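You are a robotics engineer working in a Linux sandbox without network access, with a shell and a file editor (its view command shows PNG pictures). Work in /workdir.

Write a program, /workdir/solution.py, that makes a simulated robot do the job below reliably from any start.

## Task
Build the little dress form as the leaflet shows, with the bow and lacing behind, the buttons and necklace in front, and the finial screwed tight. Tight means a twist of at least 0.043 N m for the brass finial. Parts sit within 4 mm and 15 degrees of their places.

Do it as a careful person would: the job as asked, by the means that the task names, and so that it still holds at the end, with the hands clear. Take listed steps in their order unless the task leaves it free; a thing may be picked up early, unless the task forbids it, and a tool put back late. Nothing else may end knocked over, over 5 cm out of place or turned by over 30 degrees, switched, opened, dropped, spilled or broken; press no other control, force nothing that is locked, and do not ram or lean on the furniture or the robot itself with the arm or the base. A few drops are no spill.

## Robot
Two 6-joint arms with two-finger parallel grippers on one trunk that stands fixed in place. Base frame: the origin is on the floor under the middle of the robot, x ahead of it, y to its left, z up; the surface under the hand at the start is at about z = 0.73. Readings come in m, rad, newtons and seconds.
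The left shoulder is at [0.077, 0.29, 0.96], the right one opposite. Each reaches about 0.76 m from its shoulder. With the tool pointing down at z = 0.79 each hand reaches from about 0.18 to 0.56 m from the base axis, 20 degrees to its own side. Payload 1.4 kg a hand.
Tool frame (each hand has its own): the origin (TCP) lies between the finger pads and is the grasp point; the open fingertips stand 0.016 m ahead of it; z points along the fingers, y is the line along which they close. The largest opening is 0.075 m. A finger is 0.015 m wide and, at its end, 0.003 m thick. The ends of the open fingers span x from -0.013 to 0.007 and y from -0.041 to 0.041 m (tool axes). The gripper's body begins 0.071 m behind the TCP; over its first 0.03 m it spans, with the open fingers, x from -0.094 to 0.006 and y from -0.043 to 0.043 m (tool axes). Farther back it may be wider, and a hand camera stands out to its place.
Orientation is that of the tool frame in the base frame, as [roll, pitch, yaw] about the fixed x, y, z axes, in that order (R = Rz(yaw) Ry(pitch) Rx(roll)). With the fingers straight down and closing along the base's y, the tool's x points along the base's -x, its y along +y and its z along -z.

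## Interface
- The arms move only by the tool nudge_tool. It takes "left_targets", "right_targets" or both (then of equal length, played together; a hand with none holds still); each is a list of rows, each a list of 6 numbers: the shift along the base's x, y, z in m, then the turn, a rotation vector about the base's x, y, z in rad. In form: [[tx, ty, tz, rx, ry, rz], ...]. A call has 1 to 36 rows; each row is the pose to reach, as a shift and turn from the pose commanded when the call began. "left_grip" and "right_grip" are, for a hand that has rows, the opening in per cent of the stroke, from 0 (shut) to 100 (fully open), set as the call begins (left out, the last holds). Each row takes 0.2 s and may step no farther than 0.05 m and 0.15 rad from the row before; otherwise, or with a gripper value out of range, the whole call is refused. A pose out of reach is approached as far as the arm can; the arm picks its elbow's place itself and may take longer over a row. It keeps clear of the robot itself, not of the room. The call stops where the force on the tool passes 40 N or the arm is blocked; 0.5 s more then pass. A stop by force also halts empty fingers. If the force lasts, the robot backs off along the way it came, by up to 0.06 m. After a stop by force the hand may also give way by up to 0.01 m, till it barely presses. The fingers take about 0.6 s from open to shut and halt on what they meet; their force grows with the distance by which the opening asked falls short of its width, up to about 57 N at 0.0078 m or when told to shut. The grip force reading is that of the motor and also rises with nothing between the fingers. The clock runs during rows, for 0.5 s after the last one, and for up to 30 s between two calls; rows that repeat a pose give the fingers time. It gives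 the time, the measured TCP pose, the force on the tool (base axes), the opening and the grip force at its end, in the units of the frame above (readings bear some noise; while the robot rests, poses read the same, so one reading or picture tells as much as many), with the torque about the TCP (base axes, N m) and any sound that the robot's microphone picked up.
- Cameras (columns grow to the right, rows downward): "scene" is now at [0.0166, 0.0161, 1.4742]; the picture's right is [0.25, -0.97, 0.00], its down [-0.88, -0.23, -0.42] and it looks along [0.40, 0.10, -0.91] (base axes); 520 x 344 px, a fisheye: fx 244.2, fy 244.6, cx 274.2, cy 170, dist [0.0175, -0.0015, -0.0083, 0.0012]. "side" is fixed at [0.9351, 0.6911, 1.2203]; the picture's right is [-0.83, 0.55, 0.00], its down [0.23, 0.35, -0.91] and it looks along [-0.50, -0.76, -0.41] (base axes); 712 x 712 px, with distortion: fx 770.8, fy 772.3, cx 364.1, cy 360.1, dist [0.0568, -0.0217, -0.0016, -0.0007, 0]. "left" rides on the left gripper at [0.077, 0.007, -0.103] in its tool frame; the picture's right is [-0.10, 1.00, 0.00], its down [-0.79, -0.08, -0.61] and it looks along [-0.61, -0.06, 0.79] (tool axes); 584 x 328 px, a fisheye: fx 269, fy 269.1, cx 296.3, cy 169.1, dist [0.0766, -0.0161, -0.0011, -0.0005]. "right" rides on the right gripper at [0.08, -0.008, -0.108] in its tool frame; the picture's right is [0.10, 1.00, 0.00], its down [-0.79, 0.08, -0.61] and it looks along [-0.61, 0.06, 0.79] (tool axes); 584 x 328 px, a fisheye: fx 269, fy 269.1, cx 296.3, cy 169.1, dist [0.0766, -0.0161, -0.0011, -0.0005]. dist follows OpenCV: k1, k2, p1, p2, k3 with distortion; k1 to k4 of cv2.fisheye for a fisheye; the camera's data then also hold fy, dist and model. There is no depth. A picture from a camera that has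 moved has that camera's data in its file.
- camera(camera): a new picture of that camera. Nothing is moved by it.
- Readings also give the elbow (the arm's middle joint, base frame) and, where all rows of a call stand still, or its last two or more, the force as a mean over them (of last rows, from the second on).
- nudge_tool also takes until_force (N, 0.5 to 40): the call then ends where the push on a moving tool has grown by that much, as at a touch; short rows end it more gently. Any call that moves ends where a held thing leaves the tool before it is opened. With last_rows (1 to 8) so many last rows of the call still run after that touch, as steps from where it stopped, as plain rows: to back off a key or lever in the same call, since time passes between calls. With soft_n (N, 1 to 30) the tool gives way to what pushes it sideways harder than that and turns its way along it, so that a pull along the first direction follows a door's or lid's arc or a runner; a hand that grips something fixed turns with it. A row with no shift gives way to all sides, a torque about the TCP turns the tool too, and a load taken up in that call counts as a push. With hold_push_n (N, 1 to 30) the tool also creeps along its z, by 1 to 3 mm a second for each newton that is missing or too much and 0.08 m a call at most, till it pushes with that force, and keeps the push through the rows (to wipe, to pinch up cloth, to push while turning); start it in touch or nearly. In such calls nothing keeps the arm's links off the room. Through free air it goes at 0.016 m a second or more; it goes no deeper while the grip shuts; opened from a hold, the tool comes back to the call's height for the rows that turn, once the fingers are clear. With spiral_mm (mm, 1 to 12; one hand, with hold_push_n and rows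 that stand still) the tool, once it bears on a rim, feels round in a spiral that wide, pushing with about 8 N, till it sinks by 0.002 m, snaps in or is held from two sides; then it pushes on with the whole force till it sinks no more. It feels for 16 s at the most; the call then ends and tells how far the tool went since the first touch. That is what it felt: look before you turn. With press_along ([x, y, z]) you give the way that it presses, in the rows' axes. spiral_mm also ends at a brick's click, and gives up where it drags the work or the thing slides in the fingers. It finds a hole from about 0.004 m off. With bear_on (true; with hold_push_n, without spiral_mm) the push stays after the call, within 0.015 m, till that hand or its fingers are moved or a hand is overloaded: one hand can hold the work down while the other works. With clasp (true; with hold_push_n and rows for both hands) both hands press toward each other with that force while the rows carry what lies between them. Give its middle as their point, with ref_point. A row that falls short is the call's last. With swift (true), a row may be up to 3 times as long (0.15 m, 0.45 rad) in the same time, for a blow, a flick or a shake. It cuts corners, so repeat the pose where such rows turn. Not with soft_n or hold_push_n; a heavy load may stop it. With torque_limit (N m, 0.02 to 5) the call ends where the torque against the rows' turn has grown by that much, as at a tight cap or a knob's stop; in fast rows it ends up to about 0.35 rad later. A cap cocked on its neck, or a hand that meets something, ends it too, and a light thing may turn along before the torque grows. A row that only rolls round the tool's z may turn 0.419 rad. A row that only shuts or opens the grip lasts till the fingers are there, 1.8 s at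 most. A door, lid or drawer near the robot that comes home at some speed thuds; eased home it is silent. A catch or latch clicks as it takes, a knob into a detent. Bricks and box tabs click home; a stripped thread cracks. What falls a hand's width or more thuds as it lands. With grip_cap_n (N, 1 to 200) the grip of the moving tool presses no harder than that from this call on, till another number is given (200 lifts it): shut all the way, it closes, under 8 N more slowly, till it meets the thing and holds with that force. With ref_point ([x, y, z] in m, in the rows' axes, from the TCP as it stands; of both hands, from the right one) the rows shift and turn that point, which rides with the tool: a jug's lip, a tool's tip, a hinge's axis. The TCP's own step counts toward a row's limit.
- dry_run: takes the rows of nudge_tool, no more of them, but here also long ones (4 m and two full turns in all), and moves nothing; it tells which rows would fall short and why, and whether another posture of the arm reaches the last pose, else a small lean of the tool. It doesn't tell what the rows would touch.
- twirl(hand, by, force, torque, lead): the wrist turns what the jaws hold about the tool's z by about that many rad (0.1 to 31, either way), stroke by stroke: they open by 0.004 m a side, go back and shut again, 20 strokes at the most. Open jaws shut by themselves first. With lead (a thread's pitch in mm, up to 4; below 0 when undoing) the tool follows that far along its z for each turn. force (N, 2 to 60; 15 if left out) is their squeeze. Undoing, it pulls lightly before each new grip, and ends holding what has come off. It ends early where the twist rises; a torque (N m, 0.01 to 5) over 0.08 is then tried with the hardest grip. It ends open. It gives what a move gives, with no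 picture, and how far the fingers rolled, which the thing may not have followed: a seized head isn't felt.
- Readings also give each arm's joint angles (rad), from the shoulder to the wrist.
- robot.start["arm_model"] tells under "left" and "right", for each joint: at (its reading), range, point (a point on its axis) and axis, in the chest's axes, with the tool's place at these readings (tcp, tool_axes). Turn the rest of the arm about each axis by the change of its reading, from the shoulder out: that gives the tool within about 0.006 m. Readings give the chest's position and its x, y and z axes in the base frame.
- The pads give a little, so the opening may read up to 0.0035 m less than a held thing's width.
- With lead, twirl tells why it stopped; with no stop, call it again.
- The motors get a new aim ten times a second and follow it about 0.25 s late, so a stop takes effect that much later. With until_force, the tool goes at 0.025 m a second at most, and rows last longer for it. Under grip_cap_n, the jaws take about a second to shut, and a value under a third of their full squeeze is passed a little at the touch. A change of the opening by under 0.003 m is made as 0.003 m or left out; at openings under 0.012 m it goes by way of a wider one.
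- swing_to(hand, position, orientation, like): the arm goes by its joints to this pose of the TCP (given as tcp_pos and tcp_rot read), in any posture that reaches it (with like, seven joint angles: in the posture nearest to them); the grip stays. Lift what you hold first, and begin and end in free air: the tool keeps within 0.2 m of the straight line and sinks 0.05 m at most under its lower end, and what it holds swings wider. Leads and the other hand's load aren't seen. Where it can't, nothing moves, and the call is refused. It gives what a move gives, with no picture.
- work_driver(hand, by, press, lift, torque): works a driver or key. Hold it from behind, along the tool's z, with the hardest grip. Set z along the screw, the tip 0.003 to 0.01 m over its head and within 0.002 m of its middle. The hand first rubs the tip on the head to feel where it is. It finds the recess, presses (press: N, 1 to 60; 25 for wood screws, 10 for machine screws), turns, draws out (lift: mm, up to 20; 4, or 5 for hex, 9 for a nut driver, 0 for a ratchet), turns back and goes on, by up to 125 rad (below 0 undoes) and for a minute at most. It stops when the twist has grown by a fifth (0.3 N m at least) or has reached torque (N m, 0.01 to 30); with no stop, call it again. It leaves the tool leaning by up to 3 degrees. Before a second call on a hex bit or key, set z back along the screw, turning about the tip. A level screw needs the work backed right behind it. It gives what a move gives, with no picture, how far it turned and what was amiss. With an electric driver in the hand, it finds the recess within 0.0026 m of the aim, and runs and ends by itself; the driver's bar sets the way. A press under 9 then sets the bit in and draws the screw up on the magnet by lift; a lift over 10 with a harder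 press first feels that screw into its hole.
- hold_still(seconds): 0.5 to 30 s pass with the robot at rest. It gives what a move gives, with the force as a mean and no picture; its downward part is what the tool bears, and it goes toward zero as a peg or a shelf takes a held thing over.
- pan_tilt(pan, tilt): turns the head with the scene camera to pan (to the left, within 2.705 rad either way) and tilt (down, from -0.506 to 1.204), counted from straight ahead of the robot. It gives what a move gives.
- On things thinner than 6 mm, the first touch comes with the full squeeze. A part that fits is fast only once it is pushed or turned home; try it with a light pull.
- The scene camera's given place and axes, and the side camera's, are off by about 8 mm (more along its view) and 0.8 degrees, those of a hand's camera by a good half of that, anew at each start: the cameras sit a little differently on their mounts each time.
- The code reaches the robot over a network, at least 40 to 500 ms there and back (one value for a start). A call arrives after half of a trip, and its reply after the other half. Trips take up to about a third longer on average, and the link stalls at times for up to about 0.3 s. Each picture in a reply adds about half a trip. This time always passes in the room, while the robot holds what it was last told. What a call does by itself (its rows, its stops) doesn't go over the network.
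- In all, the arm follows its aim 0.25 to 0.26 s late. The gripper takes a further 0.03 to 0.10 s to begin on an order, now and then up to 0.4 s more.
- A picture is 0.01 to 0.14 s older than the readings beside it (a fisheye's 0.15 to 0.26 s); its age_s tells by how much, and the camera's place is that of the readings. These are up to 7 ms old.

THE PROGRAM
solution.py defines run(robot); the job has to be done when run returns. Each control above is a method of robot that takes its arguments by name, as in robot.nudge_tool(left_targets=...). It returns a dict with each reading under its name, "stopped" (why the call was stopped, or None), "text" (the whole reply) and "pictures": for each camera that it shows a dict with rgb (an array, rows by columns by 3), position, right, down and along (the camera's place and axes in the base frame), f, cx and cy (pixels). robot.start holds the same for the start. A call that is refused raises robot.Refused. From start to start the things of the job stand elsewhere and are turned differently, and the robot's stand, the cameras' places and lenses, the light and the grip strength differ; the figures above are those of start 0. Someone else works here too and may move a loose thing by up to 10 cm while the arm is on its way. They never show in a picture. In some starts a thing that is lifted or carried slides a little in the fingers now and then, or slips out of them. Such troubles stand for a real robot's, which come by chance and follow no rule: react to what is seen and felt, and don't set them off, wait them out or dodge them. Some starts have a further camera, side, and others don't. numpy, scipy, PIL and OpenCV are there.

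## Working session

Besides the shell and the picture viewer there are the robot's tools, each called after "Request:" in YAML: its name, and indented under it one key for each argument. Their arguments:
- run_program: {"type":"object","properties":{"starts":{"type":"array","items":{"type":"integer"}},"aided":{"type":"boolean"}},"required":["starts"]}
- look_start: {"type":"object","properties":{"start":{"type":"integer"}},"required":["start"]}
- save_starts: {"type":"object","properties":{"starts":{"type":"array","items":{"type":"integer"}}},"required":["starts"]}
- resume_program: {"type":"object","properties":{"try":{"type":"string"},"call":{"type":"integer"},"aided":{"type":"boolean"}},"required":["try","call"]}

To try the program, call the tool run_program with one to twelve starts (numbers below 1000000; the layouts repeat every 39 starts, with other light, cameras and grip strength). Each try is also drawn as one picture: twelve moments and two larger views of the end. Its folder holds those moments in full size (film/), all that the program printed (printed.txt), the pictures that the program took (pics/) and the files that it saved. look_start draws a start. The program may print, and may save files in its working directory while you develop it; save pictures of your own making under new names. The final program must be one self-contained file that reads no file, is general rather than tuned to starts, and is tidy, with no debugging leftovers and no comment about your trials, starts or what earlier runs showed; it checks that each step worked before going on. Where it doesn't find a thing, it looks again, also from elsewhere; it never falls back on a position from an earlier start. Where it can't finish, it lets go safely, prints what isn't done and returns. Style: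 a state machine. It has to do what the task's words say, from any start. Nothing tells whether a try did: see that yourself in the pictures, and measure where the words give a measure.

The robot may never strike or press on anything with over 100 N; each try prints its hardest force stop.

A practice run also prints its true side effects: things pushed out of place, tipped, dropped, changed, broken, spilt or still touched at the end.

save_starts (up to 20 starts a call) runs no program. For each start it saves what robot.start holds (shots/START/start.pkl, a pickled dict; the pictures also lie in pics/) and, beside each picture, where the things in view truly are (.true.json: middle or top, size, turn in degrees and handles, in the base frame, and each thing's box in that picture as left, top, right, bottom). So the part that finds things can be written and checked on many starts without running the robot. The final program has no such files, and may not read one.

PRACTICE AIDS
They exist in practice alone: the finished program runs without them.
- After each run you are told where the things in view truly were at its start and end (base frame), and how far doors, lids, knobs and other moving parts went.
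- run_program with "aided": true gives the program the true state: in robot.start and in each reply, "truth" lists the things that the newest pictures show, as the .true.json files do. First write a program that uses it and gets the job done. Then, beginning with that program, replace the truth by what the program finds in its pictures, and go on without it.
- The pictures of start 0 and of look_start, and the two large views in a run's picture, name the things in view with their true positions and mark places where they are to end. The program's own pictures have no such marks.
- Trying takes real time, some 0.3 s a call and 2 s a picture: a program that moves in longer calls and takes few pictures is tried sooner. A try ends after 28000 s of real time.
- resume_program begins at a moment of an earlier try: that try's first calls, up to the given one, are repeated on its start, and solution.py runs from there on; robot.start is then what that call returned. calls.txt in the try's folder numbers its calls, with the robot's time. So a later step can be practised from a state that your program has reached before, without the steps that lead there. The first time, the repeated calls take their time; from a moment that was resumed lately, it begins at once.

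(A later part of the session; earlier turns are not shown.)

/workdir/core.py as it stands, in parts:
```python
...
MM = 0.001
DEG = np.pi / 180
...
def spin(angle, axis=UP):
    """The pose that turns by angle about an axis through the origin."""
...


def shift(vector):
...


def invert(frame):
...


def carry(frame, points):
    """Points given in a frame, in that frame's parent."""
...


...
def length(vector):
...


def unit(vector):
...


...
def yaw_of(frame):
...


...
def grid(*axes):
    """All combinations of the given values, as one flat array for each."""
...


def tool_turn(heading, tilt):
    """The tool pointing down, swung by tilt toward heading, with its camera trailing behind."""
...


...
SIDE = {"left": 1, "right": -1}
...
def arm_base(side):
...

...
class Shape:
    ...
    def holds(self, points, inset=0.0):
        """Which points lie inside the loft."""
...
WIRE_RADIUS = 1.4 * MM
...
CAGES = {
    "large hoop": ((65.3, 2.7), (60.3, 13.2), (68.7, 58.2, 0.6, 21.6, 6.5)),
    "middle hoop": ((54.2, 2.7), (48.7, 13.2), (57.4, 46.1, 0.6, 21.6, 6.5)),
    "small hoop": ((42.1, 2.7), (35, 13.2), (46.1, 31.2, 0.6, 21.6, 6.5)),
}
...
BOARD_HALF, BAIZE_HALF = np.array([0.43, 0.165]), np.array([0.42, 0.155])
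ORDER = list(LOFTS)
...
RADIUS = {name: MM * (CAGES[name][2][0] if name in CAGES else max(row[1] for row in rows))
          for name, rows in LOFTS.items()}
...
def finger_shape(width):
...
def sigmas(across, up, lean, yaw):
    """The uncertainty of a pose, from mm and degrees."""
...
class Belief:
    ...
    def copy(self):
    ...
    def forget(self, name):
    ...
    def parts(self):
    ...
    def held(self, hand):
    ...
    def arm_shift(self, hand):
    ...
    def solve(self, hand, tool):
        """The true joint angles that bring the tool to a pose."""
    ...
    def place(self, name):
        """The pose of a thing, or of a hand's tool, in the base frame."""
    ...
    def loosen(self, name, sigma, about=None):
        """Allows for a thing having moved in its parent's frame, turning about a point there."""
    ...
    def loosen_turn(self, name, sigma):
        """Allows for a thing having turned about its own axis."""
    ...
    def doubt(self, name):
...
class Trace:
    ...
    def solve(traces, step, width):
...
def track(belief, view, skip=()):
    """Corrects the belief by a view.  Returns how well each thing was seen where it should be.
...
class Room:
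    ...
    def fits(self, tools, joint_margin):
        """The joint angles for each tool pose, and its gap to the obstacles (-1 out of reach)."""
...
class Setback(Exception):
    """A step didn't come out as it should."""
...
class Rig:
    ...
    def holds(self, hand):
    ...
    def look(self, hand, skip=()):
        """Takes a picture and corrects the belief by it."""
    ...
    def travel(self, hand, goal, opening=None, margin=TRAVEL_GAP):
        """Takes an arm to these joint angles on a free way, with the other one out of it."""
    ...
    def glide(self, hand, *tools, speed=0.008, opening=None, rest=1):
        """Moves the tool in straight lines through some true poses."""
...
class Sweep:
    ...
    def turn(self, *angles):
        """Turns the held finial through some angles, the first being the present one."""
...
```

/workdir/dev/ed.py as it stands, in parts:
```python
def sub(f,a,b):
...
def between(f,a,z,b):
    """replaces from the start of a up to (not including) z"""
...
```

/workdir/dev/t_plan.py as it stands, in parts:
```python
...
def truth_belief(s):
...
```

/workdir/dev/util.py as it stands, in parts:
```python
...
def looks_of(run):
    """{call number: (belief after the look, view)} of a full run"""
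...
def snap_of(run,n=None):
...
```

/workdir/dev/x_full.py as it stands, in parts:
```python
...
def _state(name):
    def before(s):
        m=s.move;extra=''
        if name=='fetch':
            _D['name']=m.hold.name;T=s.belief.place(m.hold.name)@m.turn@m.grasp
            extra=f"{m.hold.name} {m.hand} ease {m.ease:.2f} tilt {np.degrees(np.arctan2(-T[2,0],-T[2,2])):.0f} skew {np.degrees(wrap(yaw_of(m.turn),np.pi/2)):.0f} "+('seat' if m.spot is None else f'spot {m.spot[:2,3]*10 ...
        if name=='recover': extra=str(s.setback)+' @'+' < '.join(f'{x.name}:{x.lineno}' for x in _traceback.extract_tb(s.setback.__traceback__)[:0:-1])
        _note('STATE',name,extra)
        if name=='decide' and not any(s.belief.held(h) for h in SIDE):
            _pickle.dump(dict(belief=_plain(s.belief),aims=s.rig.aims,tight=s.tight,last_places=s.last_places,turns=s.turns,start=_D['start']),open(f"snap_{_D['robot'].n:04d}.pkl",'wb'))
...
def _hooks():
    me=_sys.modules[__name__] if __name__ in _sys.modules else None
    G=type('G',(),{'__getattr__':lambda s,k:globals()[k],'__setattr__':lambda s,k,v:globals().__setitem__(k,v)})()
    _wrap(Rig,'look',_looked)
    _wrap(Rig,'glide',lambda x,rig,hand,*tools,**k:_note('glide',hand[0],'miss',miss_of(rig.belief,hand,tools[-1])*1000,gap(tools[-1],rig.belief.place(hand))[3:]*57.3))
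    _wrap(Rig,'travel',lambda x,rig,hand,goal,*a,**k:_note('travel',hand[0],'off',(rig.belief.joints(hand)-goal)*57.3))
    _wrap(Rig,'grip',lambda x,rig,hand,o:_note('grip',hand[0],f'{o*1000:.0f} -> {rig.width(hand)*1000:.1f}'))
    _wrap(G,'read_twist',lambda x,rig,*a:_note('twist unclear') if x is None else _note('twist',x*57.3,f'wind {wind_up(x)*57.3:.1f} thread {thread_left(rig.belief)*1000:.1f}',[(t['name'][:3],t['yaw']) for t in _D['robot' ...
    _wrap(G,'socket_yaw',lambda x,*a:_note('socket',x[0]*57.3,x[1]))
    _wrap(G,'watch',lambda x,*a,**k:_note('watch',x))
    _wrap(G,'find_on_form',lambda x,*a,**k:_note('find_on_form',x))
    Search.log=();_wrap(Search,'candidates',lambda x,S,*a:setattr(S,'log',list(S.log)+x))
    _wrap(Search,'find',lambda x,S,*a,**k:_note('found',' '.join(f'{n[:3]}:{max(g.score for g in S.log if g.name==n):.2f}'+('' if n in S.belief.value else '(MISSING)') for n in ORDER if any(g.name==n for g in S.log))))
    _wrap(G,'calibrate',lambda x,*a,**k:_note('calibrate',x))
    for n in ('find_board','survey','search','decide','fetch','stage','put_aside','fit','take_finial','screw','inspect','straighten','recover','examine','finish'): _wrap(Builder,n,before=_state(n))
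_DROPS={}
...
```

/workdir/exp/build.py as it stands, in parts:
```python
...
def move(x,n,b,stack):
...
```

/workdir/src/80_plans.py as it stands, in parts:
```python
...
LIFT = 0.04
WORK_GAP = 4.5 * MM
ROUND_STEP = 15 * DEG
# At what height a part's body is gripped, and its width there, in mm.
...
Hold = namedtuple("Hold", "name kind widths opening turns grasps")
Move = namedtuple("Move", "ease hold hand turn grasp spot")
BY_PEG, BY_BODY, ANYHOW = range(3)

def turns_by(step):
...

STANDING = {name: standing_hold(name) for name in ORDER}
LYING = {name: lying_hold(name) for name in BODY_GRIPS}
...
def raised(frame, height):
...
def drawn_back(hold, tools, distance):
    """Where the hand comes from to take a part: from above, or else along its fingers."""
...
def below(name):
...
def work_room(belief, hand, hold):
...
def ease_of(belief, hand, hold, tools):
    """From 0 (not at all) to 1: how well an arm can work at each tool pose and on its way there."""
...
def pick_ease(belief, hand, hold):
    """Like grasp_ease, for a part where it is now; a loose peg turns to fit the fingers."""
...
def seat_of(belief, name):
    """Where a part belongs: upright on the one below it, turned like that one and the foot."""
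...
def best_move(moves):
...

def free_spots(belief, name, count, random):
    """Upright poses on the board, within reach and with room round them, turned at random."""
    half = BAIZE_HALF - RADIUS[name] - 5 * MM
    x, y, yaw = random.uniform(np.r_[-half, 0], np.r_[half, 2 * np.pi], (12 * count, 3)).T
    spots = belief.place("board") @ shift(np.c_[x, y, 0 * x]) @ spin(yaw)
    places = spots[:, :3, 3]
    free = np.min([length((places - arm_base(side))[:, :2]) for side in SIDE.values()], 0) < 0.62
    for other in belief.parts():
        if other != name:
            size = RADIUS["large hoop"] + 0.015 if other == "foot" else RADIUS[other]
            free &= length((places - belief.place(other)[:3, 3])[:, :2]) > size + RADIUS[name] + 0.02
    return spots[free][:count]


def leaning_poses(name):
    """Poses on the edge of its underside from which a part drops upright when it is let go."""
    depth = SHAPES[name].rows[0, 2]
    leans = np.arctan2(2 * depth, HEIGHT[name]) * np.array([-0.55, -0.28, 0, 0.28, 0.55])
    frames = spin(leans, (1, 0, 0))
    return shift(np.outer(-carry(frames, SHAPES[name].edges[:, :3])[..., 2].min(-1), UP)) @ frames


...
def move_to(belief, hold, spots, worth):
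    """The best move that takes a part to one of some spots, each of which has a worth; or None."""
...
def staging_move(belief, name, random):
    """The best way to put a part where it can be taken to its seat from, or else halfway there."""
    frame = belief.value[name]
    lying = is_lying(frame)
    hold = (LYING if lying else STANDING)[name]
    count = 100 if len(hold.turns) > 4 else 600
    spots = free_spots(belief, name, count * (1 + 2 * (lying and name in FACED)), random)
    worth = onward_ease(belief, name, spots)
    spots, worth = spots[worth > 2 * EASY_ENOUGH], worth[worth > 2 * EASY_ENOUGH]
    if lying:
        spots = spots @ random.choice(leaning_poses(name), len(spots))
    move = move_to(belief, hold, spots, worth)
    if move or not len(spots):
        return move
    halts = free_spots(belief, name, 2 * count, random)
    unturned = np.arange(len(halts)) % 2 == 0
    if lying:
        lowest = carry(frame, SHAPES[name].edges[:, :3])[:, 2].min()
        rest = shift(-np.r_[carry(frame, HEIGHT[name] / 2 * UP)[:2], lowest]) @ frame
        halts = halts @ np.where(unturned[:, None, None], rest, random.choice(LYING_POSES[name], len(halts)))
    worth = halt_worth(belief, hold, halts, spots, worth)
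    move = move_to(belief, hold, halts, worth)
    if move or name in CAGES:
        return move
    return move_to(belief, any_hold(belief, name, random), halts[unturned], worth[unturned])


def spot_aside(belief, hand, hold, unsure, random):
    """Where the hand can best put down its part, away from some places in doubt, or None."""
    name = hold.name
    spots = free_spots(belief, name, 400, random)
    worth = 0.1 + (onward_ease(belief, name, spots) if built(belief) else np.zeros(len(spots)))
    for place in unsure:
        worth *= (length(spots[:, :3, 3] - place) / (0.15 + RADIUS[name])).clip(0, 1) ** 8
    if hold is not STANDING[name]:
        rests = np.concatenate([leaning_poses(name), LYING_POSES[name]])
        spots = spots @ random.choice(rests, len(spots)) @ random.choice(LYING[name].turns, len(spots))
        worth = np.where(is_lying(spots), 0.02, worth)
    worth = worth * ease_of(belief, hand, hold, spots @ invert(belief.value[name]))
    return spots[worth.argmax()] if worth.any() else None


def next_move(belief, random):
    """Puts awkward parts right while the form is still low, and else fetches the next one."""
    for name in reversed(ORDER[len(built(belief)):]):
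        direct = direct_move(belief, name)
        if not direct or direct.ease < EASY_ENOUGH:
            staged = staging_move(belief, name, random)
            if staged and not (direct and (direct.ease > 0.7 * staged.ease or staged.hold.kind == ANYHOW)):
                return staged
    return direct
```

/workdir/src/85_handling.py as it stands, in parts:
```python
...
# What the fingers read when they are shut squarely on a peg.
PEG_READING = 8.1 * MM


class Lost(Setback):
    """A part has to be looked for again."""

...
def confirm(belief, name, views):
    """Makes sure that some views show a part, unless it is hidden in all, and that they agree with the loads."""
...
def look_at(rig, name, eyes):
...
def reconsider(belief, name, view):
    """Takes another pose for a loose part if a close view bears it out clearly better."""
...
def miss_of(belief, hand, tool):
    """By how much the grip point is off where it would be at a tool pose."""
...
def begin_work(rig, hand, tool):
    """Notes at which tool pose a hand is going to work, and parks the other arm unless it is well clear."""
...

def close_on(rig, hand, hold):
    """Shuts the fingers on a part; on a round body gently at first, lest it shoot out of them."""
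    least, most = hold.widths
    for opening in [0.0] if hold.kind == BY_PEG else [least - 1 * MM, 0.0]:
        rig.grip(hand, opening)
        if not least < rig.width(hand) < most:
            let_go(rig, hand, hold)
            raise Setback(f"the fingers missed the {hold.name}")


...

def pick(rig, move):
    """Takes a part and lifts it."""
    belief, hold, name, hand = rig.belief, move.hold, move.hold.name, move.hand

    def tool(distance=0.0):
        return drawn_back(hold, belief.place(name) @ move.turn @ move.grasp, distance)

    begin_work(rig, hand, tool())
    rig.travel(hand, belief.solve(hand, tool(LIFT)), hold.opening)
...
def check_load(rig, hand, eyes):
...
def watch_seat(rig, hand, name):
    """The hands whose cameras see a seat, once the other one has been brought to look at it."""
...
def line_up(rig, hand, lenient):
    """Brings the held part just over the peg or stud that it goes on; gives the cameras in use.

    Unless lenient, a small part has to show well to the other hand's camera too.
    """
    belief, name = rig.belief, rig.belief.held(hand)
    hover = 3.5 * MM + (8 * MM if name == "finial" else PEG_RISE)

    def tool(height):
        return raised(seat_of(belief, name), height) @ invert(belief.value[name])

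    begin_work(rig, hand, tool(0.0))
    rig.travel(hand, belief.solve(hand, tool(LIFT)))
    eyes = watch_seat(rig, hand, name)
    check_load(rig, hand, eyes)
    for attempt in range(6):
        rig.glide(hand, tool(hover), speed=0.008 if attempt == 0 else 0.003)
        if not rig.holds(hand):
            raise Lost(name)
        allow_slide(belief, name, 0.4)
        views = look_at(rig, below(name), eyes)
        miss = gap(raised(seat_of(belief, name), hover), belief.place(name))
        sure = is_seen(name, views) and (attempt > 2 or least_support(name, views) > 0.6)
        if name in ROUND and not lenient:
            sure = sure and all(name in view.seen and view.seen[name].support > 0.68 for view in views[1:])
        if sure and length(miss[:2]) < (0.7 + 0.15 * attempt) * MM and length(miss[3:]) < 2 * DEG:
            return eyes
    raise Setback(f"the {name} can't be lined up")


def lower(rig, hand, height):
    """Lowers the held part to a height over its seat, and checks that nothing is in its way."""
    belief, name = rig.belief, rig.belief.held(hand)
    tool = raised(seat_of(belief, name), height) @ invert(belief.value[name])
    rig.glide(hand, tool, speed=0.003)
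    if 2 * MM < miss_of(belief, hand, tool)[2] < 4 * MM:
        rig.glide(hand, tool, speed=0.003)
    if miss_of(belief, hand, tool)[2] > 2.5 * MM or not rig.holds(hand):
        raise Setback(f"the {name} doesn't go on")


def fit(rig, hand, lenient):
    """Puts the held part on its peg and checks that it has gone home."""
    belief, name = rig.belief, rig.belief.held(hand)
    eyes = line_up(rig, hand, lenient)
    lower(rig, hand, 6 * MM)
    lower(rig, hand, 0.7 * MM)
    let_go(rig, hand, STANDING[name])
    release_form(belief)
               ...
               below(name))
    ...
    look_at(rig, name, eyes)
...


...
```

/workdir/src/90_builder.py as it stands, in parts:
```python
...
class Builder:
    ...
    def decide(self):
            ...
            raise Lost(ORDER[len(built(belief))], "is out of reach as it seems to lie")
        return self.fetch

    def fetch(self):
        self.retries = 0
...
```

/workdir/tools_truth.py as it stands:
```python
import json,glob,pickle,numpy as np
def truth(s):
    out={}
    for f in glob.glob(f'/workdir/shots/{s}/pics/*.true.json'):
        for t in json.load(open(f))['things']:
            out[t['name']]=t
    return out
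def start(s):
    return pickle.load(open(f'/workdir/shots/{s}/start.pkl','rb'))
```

```bash
cd /workdir/dev; export OMP_NUM_THREADS=1 OPENBLAS_NUM_THREADS=1; cat > t_footyaw.py <<'EOF'
from util import *
for run in sys.argv[1:]:
    LK=looks_of(run)
    ns=[n for n,(b,v) in LK.items() if b.parent.get('column') in SIDE and 'foot' in b.value and length((b.place('column')-b.place('foot'))[:2,3])<.02][:10]
    out=[]
    for start in (-10,0,10):
        o=[];yaw=start*DEG;sig=8*DEG
        for n in ns:
            b,v=LK[n];b=b.copy();F=b.value['foot'];b.loosen_turn('foot',sig);b.value['foot']=F@spin(yaw-yaw_of(F))
            s=track(b,v);yaw=yaw_of(b.value['foot']);sig=b.doubt('foot')[5]
            o.append(f"{n}{v.hand[0]}:{np.degrees(yaw):.1f}±{np.degrees(sig):.1f}")
        print(run,start,' '.join(o))
EOF
python3 t_footyaw.py 037_start163 037_start157 035_start109 036_start130 037_start158 034_start61
```

```text
037_start163 -10 90r:-2.9±2.1 91l:-2.8±1.9 93r:-0.5±1.8 94l:-0.9±1.6 96r:-0.5±1.6 97l:-0.6±1.5 99r:0.6±1.5 100l:0.1±1.5 108r:-0.9±1.2 109l:-0.3±1.2
037_start163 0 90r:-3.2±2.2 91l:-3.1±1.9 93r:-0.8±1.8 94l:-1.4±1.6 96r:-0.9±1.6 97l:-0.9±1.5 99r:0.3±1.5 100l:0.0±1.5 108r:-0.9±1.2 109l:-0.4±1.2
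037_start163 10 90r:-2.8±2.2 91l:-2.7±1.9 93r:-0.4±1.8 94l:-1.2±1.6 96r:-0.7±1.6 97l:-0.7±1.5 99r:0.5±1.5 100l:0.2±1.5 108r:-0.8±1.2 109l:-0.3±1.2
037_start157 -10 41l:-1.5±2.2 42r:-4.2±1.8 44l:-1.9±1.7 45r:-3.2±1.5
037_start157 0 41l:-0.6±2.3 42r:-3.4±1.8 44l:-0.5±1.7 45r:-2.8±1.5
037_start157 10 41l:0.4±2.2 42r:-2.7±1.8 44l:0.4±1.7 45r:-2.1±1.6
035_start109 -10 76l:-5.8±2.1 77r:-4.5±1.9 79l:-0.8±1.6 80r:-1.1±1.6 82l:0.6±1.7 83r:0.5±1.6 85l:1.7±1.5 86r:1.2±1.5 88l:2.7±1.4 89r:2.1±1.3
035_start109 0 76l:-1.0±1.6 77r:-1.4±1.6 79l:0.7±1.5 80r:-0.1±1.5 82l:2.0±1.6 83r:1.7±1.5 85l:2.5±1.5 86r:1.9±1.4 88l:3.0±1.4 89r:2.6±1.3
035_start109 10 76l:0.6±1.6 77r:0.4±1.6 79l:1.9±1.6 80r:1.4±1.5 82l:3.3±1.6 83r:2.2±1.5 85l:2.9±1.5 86r:2.3±1.4 88l:3.2±1.4 89r:2.6±1.3
036_start130 -10 64l:-9.2±2.1 65r:-6.3±1.8 67l:-5.5±1.8 68r:-3.7±1.6 70l:-1.9±1.5 71r:-1.6±1.4 73l:-0.5±1.4 74r:-0.4±1.3 82l:-0.5±1.2 83r:0.6±1.2
036_start130 0 64l:1.9±2.2 65r:0.9±1.8 67l:1.7±1.8 68r:0.8±1.7 70l:1.7±1.6 71r:1.3±1.5 73l:1.9±1.4 74r:1.5±1.4 82l:0.8±1.2 83r:1.9±1.2
036_start130 10 64l:3.9±2.6 65r:2.1±1.9 67l:2.8±1.9 68r:1.4±1.7 70l:2.5±1.6 71r:1.9±1.5 73l:2.3±1.4 74r:1.5±1.4 82l:0.8±1.2 83r:2.0±1.2
037_start158 -10 87l:0.5±1.5 88r:-0.2±1.4 90l:0.6±1.5 91r:-0.1±1.4 93l:1.2±1.4 94r:0.7±1.3 96l:1.6±1.4 97r:1.1±1.3
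037_start158 0 87l:1.6±2.0 88r:0.4±1.6 90l:1.1±1.6 91r:0.2±1.4 93l:1.4±1.5 94r:0.7±1.4 96l:1.6±1.4 97r:1.1±1.3
037_start158 10 87l:2.3±2.0 88r:0.8±1.6 90l:1.5±1.6 91r:0.8±1.4 93l:1.9±1.5 94r:1.0±1.3 96l:1.9±1.4 97r:1.3±1.3
034_start61 -10 162l:-8.8±2.0 163r:-3.8±1.6 165l:-2.5±1.5 166r:-1.3±1.4 168l:-0.6±1.4 169r:0.0±1.3 171l:0.4±1.3 172r:0.8±1.2 174l:1.0±1.2 175r:1.5±1.2
034_start61 0 162l:0.7±2.1 163r:1.7±1.7 165l:1.7±1.6 166r:2.1±1.5 168l:2.6±1.5 169r:2.6±1.4 171l:2.7±1.4 172r:2.5±1.3 174l:2.4±1.3 175r:2.1±1.2
034_start61 10 162l:0.4±2.1 163r:1.5±1.8 165l:1.6±1.6 166r:0.8±1.4 168l:1.3±1.4 169r:1.7±1.4 171l:1.8±1.3 172r:2.1±1.3 174l:2.1±1.3 175r:2.0±1.2
```

```bash
cd /workdir/dev; export OMP_NUM_THREADS=1 OPENBLAS_NUM_THREADS=1; python3 - <<'EOF'
from t_plan import *
R=np.random.default_rng(0)
tot={}
for s in range(39):
    b=truth_belief(s);o=[]
    for n in ORDER[1:]:
        p=b.place(n)[:2,3];d=min(length(p-arm_base(x)[:2]) for x in (1,-1))
        if d>.62:
            a=R.uniform(0,6.283,2000);r=R.uniform(.05,.1,2000);P=p+np.c_[r*np.cos(a),r*np.sin(a)]
            D=np.min([length(P-arm_base(x)[:2]) for x in (1,-1)],0)
            f=(D>(.72 if n!='finial' else .69)).mean();tot[n]=tot.get(n,0)+f/39/9
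            o.append(f'{n[:6]} {d:.3f} ({f:.2f})')
    if o: print(s,' '.join(o))
print({k:round(v,4) for k,v in tot.items()},sum(tot.values()))
EOF
cd ../runs; grep -h "recover" 03[3-7]*/notes.txt | grep -v "doesn't go on" | sed 's/@.*//' | awk '{$1="";$2="";$3="";print}' | sort | uniq -c | sort -rn | head -40
```

```text
0 large  0.703 (0.31) bust 0.672 (0.27)
2 large  0.654 (0.11) bust 0.623 (0.00)
3 large  0.639 (0.01)
5 large  0.658 (0.11)
6 large  0.703 (0.31)
9 large  0.641 (0.06) bust 0.621 (0.00)
11 large  0.631 (0.02)
12 large  0.626 (0.01)
13 large  0.658 (0.11)
14 large  0.639 (0.01)
20 large  0.639 (0.01) bust 0.627 (0.01)
22 large  0.625 (0.01)
25 large  0.639 (0.01) bust 0.632 (0.02)
26 large  0.655 (0.12) bust 0.650 (0.12)
28 large  0.631 (0.02)
31 large  0.635 (0.01)
36 large  0.631 (0.03)
{'large hoop': np.float64(0.0036), 'bust': np.float64(0.0012)} 0.004786324786324786
     24    STATE recover the large hoop is out of reach as it seems to lie
     21    STATE recover the arm stopped: a held thing left the tool
     19    STATE recover the hip isn't where it was expected
     12    STATE recover the right arm has no free way
      6    STATE recover the corset is out of reach as it seems to lie
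      4    STATE recover the left arm stopped: out of reach
      3    STATE recover the hip needs another grasp
      2    STATE recover the neck isn't where it was expected
      2    STATE recover the left arm stopped: stopped in row 4 (left hand): the held thing left the tool; the commanded pose is now the measured one
      2    STATE recover the large hoop isn't where it was expected
      2    STATE recover the finial lies otherwise than was thought
      2    STATE recover the fingers missed the bust
      2    STATE recover the column isn't where it was expected
      1    STATE recover the right arm stopped: stopped in row 7 (right hand): the held thing left the tool; the commanded pose is now the measured one
      1    STATE recover the right arm stopped: stopped in row 5 (right hand): the held thing left the tool; the commanded pose is now the measured one
      1    STATE recover the right arm stopped: stopped in row 10 (right hand): the held thing left the tool; the commanded pose is now the measured one
      1    STATE recover the right arm stopped: out of reach
      1    STATE recover the right arm can't reach
      1    STATE recover the middle hoop isn't where it was expected
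      1    STATE recover the left arm stopped: stopped in row 8 (left hand): the held thing left the tool; the commanded pose is now the measured one
      1    STATE recover the left arm stopped: stopped in row 7 (left hand): the held thing left the tool; the commanded pose is now the measured one
      1    STATE recover the left arm stopped: stopped in row 10 (left hand): the held thing left the tool; the commanded pose is now the measured one
      1    STATE recover the foot isn't where it was expected
      1    STATE recover the finial isn't where it was expected
      1    STATE recover the corset needs another grasp
      1    STATE recover the corset lies otherwise than was thought
      1    STATE recover the bust isn't where it was expected
```

```bash
cd /workdir; cat src/88_finial.py; cat dev/ed.py dev/resume.sh dev/build.sh
```

```text
# ---------------------------------------------------------------------------------------
# Screwing the finial on.  The form is a torsion spring: every square joint turns freely
# through its play and then gives in step with the twist, so its wind-up is the gauge.
# ---------------------------------------------------------------------------------------

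FINIAL = STANDING["finial"]
PITCH = 1 * MM
JOINTS = ORDER[1:-1]
# The wind-up of one joint: at the end of its play, under about 0.1 N m, and where the foot slips.
PLAY, TIGHT, SLIPPING = 5.5 * DEG, 9.0 * DEG, 12.0 * DEG
CAREFUL_TURN = 35 * DEG
# Ever smaller turns to and fro leave neighbouring joints at opposite ends of their play.
SETTLING_TURNS = PLAY * np.array([14, -10, 6, -2])
SETTLED_TWIST = PLAY * np.array([-1, 1, 1, -1, -1, 1, 1, -1])


class Sweep:
    """An arc on which a tilted hand goes round the finial; angle 0 is its anticlockwise end."""

    def __init__(self, rig, hand=None):
        """Plans the easiest arc, or the one that begins where this hand holds the finial."""
        self.rig, self.belief = rig, rig.belief
        belief, steps = rig.belief, SWEEP_STEPS["finial"]
        self.span = (steps - 1) * ROUND_STEP
        if hand:
            self.hand = hand
            self.grasp = invert(shift(belief.place("finial")[:3, 3])) @ belief.place(hand)
            return
        options = []
        for hand in SIDE:
            grasps = FINIAL.turns[:, None] @ FINIAL.grasps
            ease = ease_of(belief, hand, FINIAL, self.axis(False) @ grasps)
            ease = np.min([np.roll(ease, k, 0) for k in range(steps)], 0)
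            options.append((ease.max(), hand, grasps.reshape(-1, 4, 4)[ease.argmax()]))
        ease, self.hand, self.grasp = max(options, key=lambda option: option[0])
        if ease == 0:
            raise Setback("the finial is out of reach")

    def axis(self, straight=True):
        """Where the finial is, or a little nearer to where the form would stand straight."""
        place = self.belief.place("finial")[:3, 3]
        toward = (self.belief.place("foot")[:3, 3] - place) * (1, 1, 0)
        return shift(place + straight * toward.clip(-1.5 * MM, 1.5 * MM))

    def tool(self, angle, straight=True):
        return self.axis(straight) @ spin(angle) @ self.grasp

    def arc(self, start, end, straight=True):
        return self.tool(np.linspace(start, end, 2 + int(abs(end - start) / (6 * DEG)))[1:], straight)

    def watch(self):
        """Brings the other hand to where it sees the form from the side and is clear of the arc."""
        axis = np.outer([0.02, 0.12, 0.21], UP)
        rim = RADIUS["foot"] * turns_by(np.pi / 2)[:, :3, 0] + 0.005 * UP
        clear_of = self.belief.solve(self.hand, self.tool(np.linspace(0, -self.span, 5)))

        def liking(rays):
            return (1 + (rays @ self.tool(0.0)[:3, 1]) ** 2) / (1 + ((rays[:, 2] - 0.35) / 0.3) ** 2)

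        if not any(watch(self.rig, OTHER[self.hand], carry(self.belief.place("foot"), points), liking, clear_of)
                   for points in (np.vstack([axis, rim]), axis)):
            raise Setback("there is no place to watch the form from")

    def hover(self, angle):
        """Brings the open hand from anywhere to above the finial, and the other one to watch."""
        rig, hand = self.rig, self.hand
        above = raised(self.tool(angle), LIFT)
        if length(miss_of(self.belief, hand, above)) > 0.01:
            begin_work(rig, hand, self.tool(angle))
        rig.travel(hand, self.belief.solve(hand, above), FINIAL.opening)
        self.watch()

    def come(self, angle):
        self.hover(angle)
        for height in (0.016, 0.0):
            look_at(self.rig, "finial", list(SIDE))
            self.rig.glide(self.hand, raised(self.tool(angle, False), height))

    def take(self, angle):
        rig, hand = self.rig, self.hand
        for _ in range(3):
            look_at(rig, "finial", [hand])
            if length(miss_of(self.belief, hand, self.tool(angle, False))) < 1.3 * MM:
                break
            rig.glide(hand, self.tool(angle, False), speed=0.003)
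        close_on(rig, hand, FINIAL)

    def turn(self, *angles):
        """Turns the held finial through some angles, the first being the present one."""
        self.rig.glide(self.hand, *np.concatenate([self.arc(*pair) for pair in zip(angles, angles[1:])]),
                       speed=0.04)
        loosen_form(self.belief, 1.5)
        if not self.rig.holds(self.hand):
            raise Setback("the finial slipped out of the fingers")

    def let_go(self):
        let_go(self.rig, self.hand, FINIAL)
        release_form(self.belief)

    def go_back(self, angle):
        self.rig.glide(self.hand, *self.arc(angle, 0.0, False), speed=0.04)

    def leave(self):
        self.rig.glide(self.hand, raised(self.belief.place(self.hand), LIFT))


def assume_twist(belief, twist):
    for name, turned in zip(JOINTS, np.broadcast_to(twist, len(JOINTS))):
        joint = belief.value[name] @ spin(turned - yaw_of(belief.value[name]))
        belief.fade(name, joint, np.array([1, 1, 1, 1, 1, 0]))


def tape_turn(belief, view, name):
    """By how much a hoop is turned from where it is believed, and how clearly that shows.

    In any light its eight tapes are of one colour, while the rings cross what lies beside them.
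    """
    outer, inner, low, high, width = MM * np.array(CAGES[name][2])
    up, across = grid(np.linspace(0.05, 0.9, 16), width * np.array([-0.8, -0.25, 0.25, 0.8]))
    turns = np.arange(-22.5, 22.5, 0.5) * DEG
    view.aim(belief)
    tapes = belief.place(name) @ spin(turns[:, None] + np.arange(8) * np.pi / 4)
    points = carry(tapes, np.c_[outer + up * (inner - outer), across, low + up * (high - low)])
    pixels = view.pixels(points).reshape(len(turns), 8, 16, 4, 2)
    logs = np.log(sample(view.image, pixels) + 15)
    unlike = np.log(length(logs - logs[:, :, :, 1:3].mean((2, 3), keepdims=True)).mean(2) + 0.08)
    plainer = unlike[..., ::3].mean(-1) - unlike[..., 1:3].mean(-1)
    facing = dot(tapes[..., :3, 0], unit(view.frame[:3, 3] - points.mean(-2)))
    weights = (facing - 0.3).clip(0) * view.shows(pixels).all((-1, -2))
    scores = (plainer * weights).sum(1) / (weights.sum(1) + 0.1)
    best = turns[scores.argmax()]
    return best, scores.max() - scores[abs(wrap(turns - best, np.pi / 4)) > 5 * DEG].max()


def read_twist(rig, hand):
    """How far each joint of the form is turned, found from the foot up; None if that is unclear."""
    belief, clear = rig.belief, 0
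    view = rig.look(hand, skip=ORDER)
    fit_edges(belief, view, ["foot", "column"])
    for name in JOINTS[1:-1]:
        turn, clearness = tape_turn(belief, view, name) if name in CAGES else (0.0, 0.0)
        clear += clearness > 0.7
        belief.value[name] = belief.value[name] @ spin(turn * (clearness > 0.7))
        belief.loosen_turn(name, 1.5 * DEG if clearness > 0.7 else 2.5 * DEG)
        fit_edges(belief, view, [name])
    fit_edges(belief, view, ["neck", "finial"])
    twist = np.array([yaw_of(belief.value[name]) for name in JOINTS])
    lowest = twist[:2].sum()
    twist[:2] = np.clip(lowest / 2, -SLIPPING, SLIPPING)
    belief.value["foot"] = belief.value["foot"] @ spin(lowest - twist[:2].sum())
    for name, turned in zip(JOINTS[:2], twist):
        belief.value[name] = belief.value[name] @ spin(turned - yaw_of(belief.value[name]))
    return twist if clear > 1 else None


def wind_up(twist):
    """The clockwise turn of one joint, from those up to the top hoop, which show best."""
    return -np.average(twist[:4], weights=(1, 1, 2, 2))


def start_thread(rig, hand, lenient):
    """Sets the held finial on the stud and gives it a first turn."""
    belief = rig.belief
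    line_up(rig, hand, lenient)
    lower(rig, hand, THREAD_LENGTH - 0.7 * MM)
    sweep = Sweep(rig, hand)
    put_on_stud(belief, THREAD_LENGTH)
    sweep.watch()
    return sweep


def thread_left(belief):
    return belief.value["finial"][2, 3] - HEIGHT["neck"]


def stroke(sweep, careful):
    """One clockwise stroke of the held finial, which is then let go; tells if it is tight."""
    rig, belief, eye = sweep.rig, sweep.belief, OTHER[sweep.hand]
    angle, wound, clear = 0.0, PLAY, True
    while angle > -sweep.span + 3 * DEG and wound < TIGHT and clear:
        step = min(CAREFUL_TURN, (TIGHT + 0.8 * DEG - wound) * len(JOINTS)) if careful else sweep.span
        step = min(step, sweep.span + angle)
        sunk = min(PITCH * step / (2 * np.pi), max(thread_left(belief), 0))
        belief.value["finial"] = raised(belief.value["finial"], -sunk)
        sweep.turn(angle, angle - step)
        angle -= step
        if careful:
            assume_twist(belief, -wound)
            twist = read_twist(rig, eye)
            clear = twist is not None
            wound = wind_up(twist) if clear else wound + step / len(JOINTS)
    if wound > PLAY + 0.5 * DEG:
        back = min((wound - PLAY) * len(JOINTS), -angle)
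        sweep.turn(angle, angle + back)
        angle += back
    sweep.let_go()
    belief.loosen("finial", sigmas(0, 0.15, 0, 0))
    sweep.go_back(angle)
    assume_twist(belief, -PLAY)
    read_twist(rig, eye)
    if not clear:
        raise Setback("the hoops can't be made out")
    return wound >= TIGHT


def settle(sweep, twist):
    """Takes the twist and the bend out of the form, by its finial."""
    angles = np.r_[0, np.cumsum(SETTLING_TURNS)] - PLAY * len(JOINTS)
    angles = np.r_[twist, angles] if twist > angles[0] + 10 * DEG else angles
    angles = angles - (angles.max() + angles.min() + sweep.span) / 2
    sweep.come(angles[0])
    sweep.take(angles[0])
    sweep.turn(*angles)
    assume_twist(sweep.belief, SETTLED_TWIST)
    sweep.let_go()
    sweep.leave()


def faults_of(belief, farthest):
    """What is still amiss with the form, in words."""
    faults, foot = [], belief.place("foot")
    for name in ORDER[1:]:
        frame = belief.place(name)
        turn = wrap(yaw_of(frame) - yaw_of(foot))
        if length((frame - foot)[:2, 3]) > farthest or lean_of(frame) > 8 * DEG:
            faults.append(f"the {name} is out of line")
        if name not in ROUND and abs(turn) > 10 * DEG:
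            faults.append(f"the {name} is turned by {turn / DEG:.0f} degrees")
    return faults


def sub(f,a,b):
    f='/workdir/src/'+f;s=open(f).read();assert s.count(a)==1,(f,a,s.count(a));open(f,'w').write(s.replace(a,b))
def between(f,a,z,b):
    """replaces from the start of a up to (not including) z"""
    f='/workdir/src/'+f;s=open(f).read();assert s.count(a)==1,(f,a,s.count(a));i=s.index(a);j=s.index(z,i+1) if z else len(s);open(f,'w').write(s[:i]+b+s[j:])
#!/bin/bash
# resume.sh run snapnumber : builds a solution that goes on from that snapshot; prints the call to resume at
cd /workdir; bash dev/build.sh x_full.py; f=$(printf "/workdir/runs/%s/snap_%04d.pkl" $1 $2); ls $f
sed -i "s#^_SNAP=None#_SNAP='$f'#" solution.py; grep -n . runs/$1/calls.txt | sed -n "$(($2-3)),$(($2+3))p"
#!/bin/bash
# build.sh [tail ...]: core.py from src; with tails also a logging solution.py
cd /workdir; cat src/*.py > core.py
if [ $# -gt 0 ]; then (cd dev; cat ../core.py logged.py "$@") > solution.py; fi
```

```bash
cd /workdir/dev; cp -r ../src /tmp/src_037; python3 - <<'EOF'
from ed import *
f='85_handling.py'
sub(f,'''    eyes = watch_seat(rig, hand, name)
    check_load(rig, hand, eyes)
''','''    eyes = watch_seat(rig, hand, name)
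    if below(name) == "foot":
        belief.loosen_turn("foot", FAR_TURN_DOUBT)
    check_load(rig, hand, eyes)
''')
sub(f,'''PEG_READING = 8.1 * MM
''','''PEG_READING = 8.1 * MM
# The foot's turn shows only in its peg, so views from afar may get it this much wrong.
FAR_TURN_DOUBT = 8 * DEG
WIGGLE = spin(np.array([7, -7, 0]) * DEG)
''')
between(f,'def lower(','def fit(','''def lower(rig, hand, height):
    """Lowers the held part to a height over its seat; where it catches, it is turned to and fro."""
    belief, name = rig.belief, rig.belief.held(hand)
    tools = raised(seat_of(belief, name), height) @ WIGGLE @ invert(belief.value[name])

    def too_high():
        return miss_of(belief, hand, tools[-1])[2]

    rig.glide(hand, tools[-1], speed=0.003)
    if 2 * MM < too_high() < 4 * MM:
        rig.glide(hand, tools[-1], speed=0.003)
    if too_high() > 2.5 * MM and name != "finial":
        rig.glide(hand, *tools, speed=0.004)
    if too_high() > 2.5 * MM or not rig.holds(hand):
        raise Setback(f"the {name} doesn't go on")


''')
between(f,'def pick(','    close_on(rig, hand, hold)\n    clear','''def reach_for(rig, move):
    """Brings the hand to the move's grasp, looking on the way whether the part is as expected."""
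    belief, hold, name, hand = rig.belief, move.hold, move.hold.name, move.hand

    def tool(distance=0.0):
        return drawn_back(hold, belief.place(name) @ move.turn @ move.grasp, distance)

    begin_work(rig, hand, tool())
    rig.travel(hand, belief.solve(hand, tool(LIFT)), hold.opening)
    belief.loosen(name, sigmas(1.5, 0, 0, 3))
    for distance in (0.014, 0.0):
        view = rig.look(hand)
        if reconsider(belief, name, view):
            raise Setback(f"the {name} lies otherwise than was thought")
        confirm(belief, name, [view])
        if not work_room(belief, hand, hold).fits(tool(), 0.02)[1] > WORK_GAP - 2 * MM:
            raise Setback(f"the {name} needs another grasp")
        rig.glide(hand, tool(distance))
    for _ in range(3):
        look_at(rig, name, [hand])
        if length(miss_of(belief, hand, tool())) < 1.2 * MM:
            break
        rig.glide(hand, tool())


def pull_in(rig, move):
    """Hooks a hoop and pulls it over the board to the move's spot."""
    way = shift((move.spot - rig.belief.place(move.hold.name))[:3, 3])
    reach_for(rig, move)
    end = way @ rig.belief.place(move.hand)
    rig.glide(move.hand, end)
    rig.glide(move.hand, raised(end, LIFT))


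def pick(rig, move):
    """Takes a part and lifts it."""
    belief, hold, name, hand = rig.belief, move.hold, move.hold.name, move.hand
    reach_for(rig, move)
''')
f='80_plans.py'
sub(f,'BY_PEG, BY_BODY, ANYHOW = range(3)','BY_PEG, BY_BODY, ANYHOW, BY_HOOK = range(4)')
sub(f,'''STANDING = {name''','''def hook_hold(name):
    """With the shut fingertips behind a hoop's upper ring, midway between two tapes."""
    radius, height = MM * np.array(CAGES[name][1])
    swings, tilts, rolls = grid(np.r_[-20:21:10] * DEG, np.r_[40:62:3] * DEG, np.r_[-100:101:25] * DEG)
    tools = tool_turn(swings, tilts) @ spin(rolls)
    points = carry(tools, finger_shape(0.0).edges[:, :3])
    rises = HOOK_HEIGHT - points[..., 2].min(-1)
    in_touch = points[..., 2] + rises[:, None] < height + 2 * WIRE_RADIUS
    hooks = points[np.arange(len(tools)), np.where(in_touch, points[..., 0], np.inf).argmin(-1)]
    grasps = spin(np.pi / 8) @ shift(np.c_[(WIRE_RADIUS - radius, 0) - hooks[:, :2], rises]) @ tools
    return Hold(name, BY_HOOK, None, 0.0, turns_by(np.pi / 4), grasps)


HOOKS = {name: hook_hold(name) for name in CAGES}
STANDING = {name''')
sub(f,'''ROUND_STEP = 15''','''HOOK_HEIGHT = 6 * MM
ROUND_STEP = 15''')
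between(f,'def free_spots(','def leaning_poses(','''def has_room(belief, name, spots, margin):
    """Whether a part on each of some spots would keep a margin from all the others."""
    free = np.ones(len(spots), bool)
    for other in belief.parts():
        if other != name:
            size = RADIUS["large hoop"] + 0.015 if other == "foot" else RADIUS[other]
            free &= length((spots - belief.place(other))[:, :2, 3]) > size + RADIUS[name] + margin
    return free


def free_spots(belief, name, count, random):
    """Upright poses on the board, within reach and with room round them, turned at random."""
    half = BAIZE_HALF - RADIUS[name] - 5 * MM
    x, y, yaw = random.uniform(np.r_[-half, 0], np.r_[half, 2 * np.pi], (12 * count, 3)).T
    spots = belief.place("board") @ shift(np.c_[x, y, 0 * x]) @ spin(yaw)
    near = np.min([length(spots[:, :2, 3] - arm_base(side)[:2]) for side in SIDE.values()], 0) < 0.62
    return spots[near & has_room(belief, name, spots, 0.02)][:count]


''')
sub(f,'''def spot_aside(''','''def pulling_move(belief, name):
    """The best way to pull a hoop that can't be picked up some way toward an arm, or None."""
    hold, frame, moves = HOOKS[name], belief.place(name), []
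    for hand in SIDE:
        ease, turns = pick_ease(belief, hand, hold)
        for i in np.argsort(-ease)[:min(np.count_nonzero(ease), 60)]:
            tool = frame @ turns[i] @ hold.grasps[i]
            ways = shift(np.outer(np.arange(0.03, 0.11, 0.01), -unit(tool[:3, 2] * (1, 1, 0))))
            free = has_room(belief, name, ways @ frame, -5 * MM) & (ease_of(belief, hand, hold, ways @ tool) > 0)
            count = np.cumprod(free).sum()
            moves.append(Move(ease[i] * count**2, hold, hand, turns[i], hold.grasps[i], ways[count - 1] @ frame))
    return best_move(moves)


def spot_aside(''')
sub(f,'''    if move or name in CAGES:
        return move
    return move_to(''','''    if move or name in CAGES:
        return move or pulling_move(belief, name)
    return move_to(''')
sub(f,'staged.hold.kind == ANYHOW)):','staged.hold.kind >= ANYHOW)):')
f='90_builder.py'
sub(f,'''        return self.fetch

''','''        return self.pull if self.move.hold.kind == BY_HOOK else self.fetch

    def pull(self):
        pull_in(self.rig, self.move)
        self.belief.forget(self.move.hold.name)
        self.last_places.append(self.move.spot[:3, 3])
        return self.decide

''')
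EOF
sed -i "s/'decide','fetch',/'decide','pull','fetch',/; s/if name=='fetch':/if name in('fetch','pull'):/" x_full.py
bash build.sh x_full.py; export OMP_NUM_THREADS=1 OPENBLAS_NUM_THREADS=1; ls ../runs/037_start162/snap*; grep STATE ../runs/037_start162/notes.txt | head -40 | cut -c1-150
python3 - <<'EOF'
from t_plan import *
b=snap_of('037_start162',151);print(b.parts(),b.place('large hoop')[:3,3])
t=time.time();m=next_move(b,np.random.default_rng(0));print(time.time()-t)
T=b.place('large hoop')@m.turn@m.grasp
print(m.hand,m.hold.kind,m.ease,T,m.spot[:3,3],b.solve(m.hand,T))
EOF
```

```text
../runs/037_start162/snap_0028.pkl
../runs/037_start162/snap_0047.pkl
../runs/037_start162/snap_0066.pkl
../runs/037_start162/snap_0085.pkl
../runs/037_start162/snap_0102.pkl
../runs/037_start162/snap_0127.pkl
../runs/037_start162/snap_0132.pkl
../runs/037_start162/snap_0141.pkl
../runs/037_start162/snap_0142.pkl
../runs/037_start162/snap_0151.pkl
../runs/037_start162/snap_0152.pkl
../runs/037_start162/snap_0161.pkl
../runs/037_start162/snap_0162.pkl
../runs/037_start162/snap_0171.pkl
../runs/037_start162/snap_0172.pkl
../runs/037_start162/snap_0181.pkl
../runs/037_start162/snap_0182.pkl
../runs/037_start162/snap_0191.pkl
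../runs/037_start162/snap_0192.pkl
../runs/037_start162/snap_0201.pkl
../runs/037_start162/snap_0202.pkl
../runs/037_start162/snap_0211.pkl
../runs/037_start162/snap_0212.pkl
../runs/037_start162/snap_0221.pkl
../runs/037_start162/snap_0222.pkl
../runs/037_start162/snap_0231.pkl
../runs/037_start162/snap_0232.pkl
../runs/037_start162/snap_0241.pkl
../runs/037_start162/snap_0242.pkl
../runs/037_start162/snap_0251.pkl
../runs/037_start162/snap_0252.pkl
../runs/037_start162/snap_0261.pkl
../runs/037_start162/snap_0262.pkl
../runs/037_start162/snap_0271.pkl
../runs/037_start162/snap_0272.pkl
../runs/037_start162/snap_0281.pkl
../runs/037_start162/snap_0282.pkl
../runs/037_start162/snap_0291.pkl
../runs/037_start162/snap_0292.pkl
../runs/037_start162/snap_0301.pkl
../runs/037_start162/snap_0302.pkl
../runs/037_start162/snap_0311.pkl
../runs/037_start162/snap_0312.pkl
../runs/037_start162/snap_0321.pkl
../runs/037_start162/snap_0322.pkl
../runs/037_start162/snap_0331.pkl
../runs/037_start162/snap_0332.pkl
../runs/037_start162/snap_0341.pkl
../runs/037_start162/snap_0342.pkl
../runs/037_start162/snap_0351.pkl
../runs/037_start162/snap_0352.pkl
../runs/037_start162/snap_0361.pkl
../runs/037_start162/snap_0362.pkl
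../runs/037_start162/snap_0371.pkl
../runs/037_start162/snap_0372.pkl
../runs/037_start162/snap_0381.pkl
[0 t0 c1] STATE find_board 
[7 t11 c1] STATE survey 
[28 t53 c19] STATE decide 
[28 t53 c24] STATE fetch finial left ease 0.26 tilt 32 skew -30 spot [ 242.8 -207.1] lean 90
[38 t91 c25] STATE stage 
[47 t109 c26] STATE decide 
[47 t109 c26] STATE fetch finial right ease 0.23 tilt -29 skew 30 spot [503.8  37.5] lean 21
[58 t130 c27] STATE stage 
[66 t144 c28] STATE decide 
[66 t144 c29] STATE fetch bust right ease 1.00 tilt 30 skew 0 spot [ 351.8 -384.1] lean 0
[77 t159 c30] STATE stage 
[85 t175 c31] STATE decide 
[85 t175 c32] STATE fetch corset right ease 1.00 tilt 30 skew 0 spot [ 424.4 -179.6] lean 0
[94 t191 c33] STATE stage 
[102 t204 c34] STATE decide 
[102 t204 c35] STATE fetch column right ease 1.00 tilt 30 skew 0 seat
[111 t217 c36] STATE fit 
[127 t243 c38] STATE decide 
[127 t243 c39] STATE fetch large hoop right ease 0.03 tilt 56 skew -20 seat
[130 t255 c39] STATE recover the large hoop isn't where it was expected @confirm:2094 < pick:2192 < fetch:2737 < g:2880
[132 t263 c39] STATE decide 
[132 t263 c39] STATE search 
[141 t286 c43] STATE decide 
[141 t286 c45] STATE recover the large hoop is out of reach as it seems to lie @decide:2732 < g:2880
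[142 t296 c45] STATE decide 
[142 t296 c45] STATE search 
[151 t316 c48] STATE decide 
[151 t316 c50] STATE recover the large hoop is out of reach as it seems to lie @decide:2732 < g:2880
[152 t326 c50] STATE decide 
[152 t326 c50] STATE search 
[161 t346 c52] STATE decide 
[161 t346 c54] STATE recover the large hoop is out of reach as it seems to lie @decide:2732 < g:2880
[162 t355 c54] STATE decide 
[162 t355 c54] STATE search 
[171 t377 c58] STATE decide 
[171 t377 c60] STATE recover the large hoop is out of reach as it seems to lie @decide:2732 < g:2880
[172 t387 c60] STATE decide 
[172 t387 c60] STATE search 
[181 t407 c62] STATE decide 
[181 t407 c64] STATE recover the large hoop is out of reach as it seems to lie @decide:2732 < g:2880
['foot', 'column', 'large hoop', 'middle hoop', 'small hoop', 'hip', 'corset', 'bust', 'neck', 'finial'] [0.78 0.03 0.74]
2.4002654552459717Traceback (most recent call last):
  File "<stdin>", line 4, in <module>
AttributeError: 'NoneType' object has no attribute 'turn'
```

```bash
cd /workdir/dev; export OMP_NUM_THREADS=1 OPENBLAS_NUM_THREADS=1; python3 - <<'EOF'
from t_plan import *
b=snap_of('037_start162',151);n='large hoop';H=HOOKS[n]
print(b.arm_shift('left'),b.arm_shift('right'),{k:(b.place(k)[:2,3]*1000).round() for k in b.parts()})
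sw,ti,ro=grid(np.r_[-20:21:10], np.r_[40:62:3], np.r_[-100:101:25])
tips=carry(H.grasps,np.array([[0,0,.016]]))[:,0]
for t in (40,46,52,58): print(t,[(r,round(1000*length(tips[(sw==0)&(ti==t)&(ro==r)][0,:2]))) for r in (0,25,50,75,100)])
F=b.place(n);u=unit((F[:3,3]-arm_base(1))*[1,1,0])
for d in (0,.005,.01,.02,.03,.04,.05):
    c=b.copy();c.value[n]=invert(b.place('board'))@shift(-d*u)@F
    e,turns=pick_ease(c,'left',H);i=e.argmax()
    print(d,round(length((c.place(n)[:3,3]-arm_base(1)-b.arm_shift('left'))[:2]),3),(e>0).sum(),e.max().round(3),sw[i],ti[i],ro[i],pick_ease(c,'left',STANDING[n])[0].max().round(3))
EOF
```

```text
[-0.01  0.01  0.  ] [-0.    0.01  0.  ] {'foot': array([513., -82.]), 'column': array([513., -82.]), 'large hoop': array([782.,  26.]), 'middle hoop': array([ 462., -283.]), 'small hoop': array([606., 142.]), 'hip': array([ 343., -174.]), 'corset': array([ 425., -179.]), 'bust': array([ 352., -381.]), 'neck': array([ 539., -229.]), 'finial': array([502.,  38.])}
40 [(0, 46), (25, 45), (50, 43), (75, 44), (100, 47)]
46 [(0, 46), (25, 43), (50, 41), (75, 42), (100, 44)]
52 [(0, 44), (25, 41), (50, 39), (75, 38), (100, 40)]
58 [(0, 40), (25, 37), (50, 33), (75, 32), (100, 34)]
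0 0.787 0 0.0 -20 40 -100 0.0
0.005 0.782 0 0.0 -20 40 -100 0.0
0.01 0.777 1 0.035 -20 55 100 0.0
0.02 0.767 26 0.094 0 58 -75 0.0
0.03 0.757 60 0.15 0 58 -50 0.0
0.04 0.747 73 0.183 10 55 -50 0.0
0.05 0.737 98 0.292 -10 49 0 0.0
```

```bash
cd /workdir/dev; python3 - <<'EOF'
from ed import *
f='80_plans.py'
sub(f,'HOOK_HEIGHT = 6 * MM','HOOK_HEIGHT = 9.5 * MM')
sub(f,'< height + 2 * WIRE_RADIUS','< height + WIRE_RADIUS')
sub(f,'np.c_[(WIRE_RADIUS - radius, 0) - hooks[:, :2], rises]','np.c_[(-radius, 0) - hooks[:, :2], rises]')
sub(f,'np.r_[40:62:3] * DEG','np.r_[40:66:3] * DEG')
EOF
bash build.sh x_full.py; export OMP_NUM_THREADS=1 OPENBLAS_NUM_THREADS=1; python3 - <<'EOF'
from t_plan import *
b=snap_of('037_start162',151);n='large hoop';H=HOOKS[n]
sw,ti,ro=grid(np.r_[-20:21:10], np.r_[40:66:3], np.r_[-100:101:25])
tips=carry(H.grasps,np.array([[0,0,.016]]))[:,0]
for t in (40,46,52,58,64): print(t,[(int(r),round(1000*length(tips[(sw==0)&(ti==t)&(ro==r)][0,:2]))) for r in (0,25,50,75,100)])
F=b.place(n);u=unit((F[:3,3]-arm_base(1))*[1,1,0])
for d in (-.015,-.01,-.005,0,.005,.01,.02,.03,.04,.05):
    c=b.copy();c.value[n]=invert(b.place('board'))@shift(-d*u)@F
    e,turns=pick_ease(c,'left',H);i=e.argmax()
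    print(d,round(length((c.place(n)[:3,3]-arm_base(1)-b.arm_shift('left'))[:2]),3),(e>0).sum(),e.max().round(3),sw[i],ti[i],ro[i],pick_ease(c,'left',STANDING[n])[0].max().round(3))
t=time.time();m=next_move(b,np.random.default_rng(0));print(time.time()-t)
T=b.place('large hoop')@m.turn@m.grasp
print(m.hand,m.hold.kind,m.ease,T,m.spot[:3,3]*1000,b.solve(m.hand,T))
EOF
```

```text
40 [(0, 53), (25, 51), (50, 51), (75, 52), (100, 54)]
46 [(0, 51), (25, 51), (50, 49), (75, 50), (100, 52)]
52 [(0, 51), (25, 49), (50, 49), (75, 48), (100, 50)]
58 [(0, 50), (25, 47), (50, 45), (75, 46), (100, 48)]
64 [(0, 48), (25, 46), (50, 42), (75, 40), (100, 42)]
-0.015 0.802 0 0.0 -20 40 -100 0.0
-0.01 0.797 0 0.0 -20 40 -100 0.0
-0.005 0.792 5 0.05 0 64 -75 0.0
0 0.787 16 0.08 0 64 -75 0.0
0.005 0.782 27 0.105 0 61 -75 0.0
0.01 0.777 43 0.117 0 58 -75 0.0
0.02 0.767 56 0.168 0 58 -50 0.0
0.03 0.757 77 0.183 10 55 -50 0.0
0.04 0.747 110 0.353 -10 52 -25 0.0
0.05 0.737 149 0.642 -10 49 0 0.0
2.5469729900360107
right 3 3.8547986051795435 [[ 0.48 -0.53  0.7   0.73]
 [-0.85 -0.07  0.52 -0.01]
 [-0.23 -0.84 -0.49  0.76]
 [ 0.    0.    0.    1.  ]] [702.39 -34.25 738.57] [ 0.42  1.54  0.61 -0.06  1.37 -1.42]
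```

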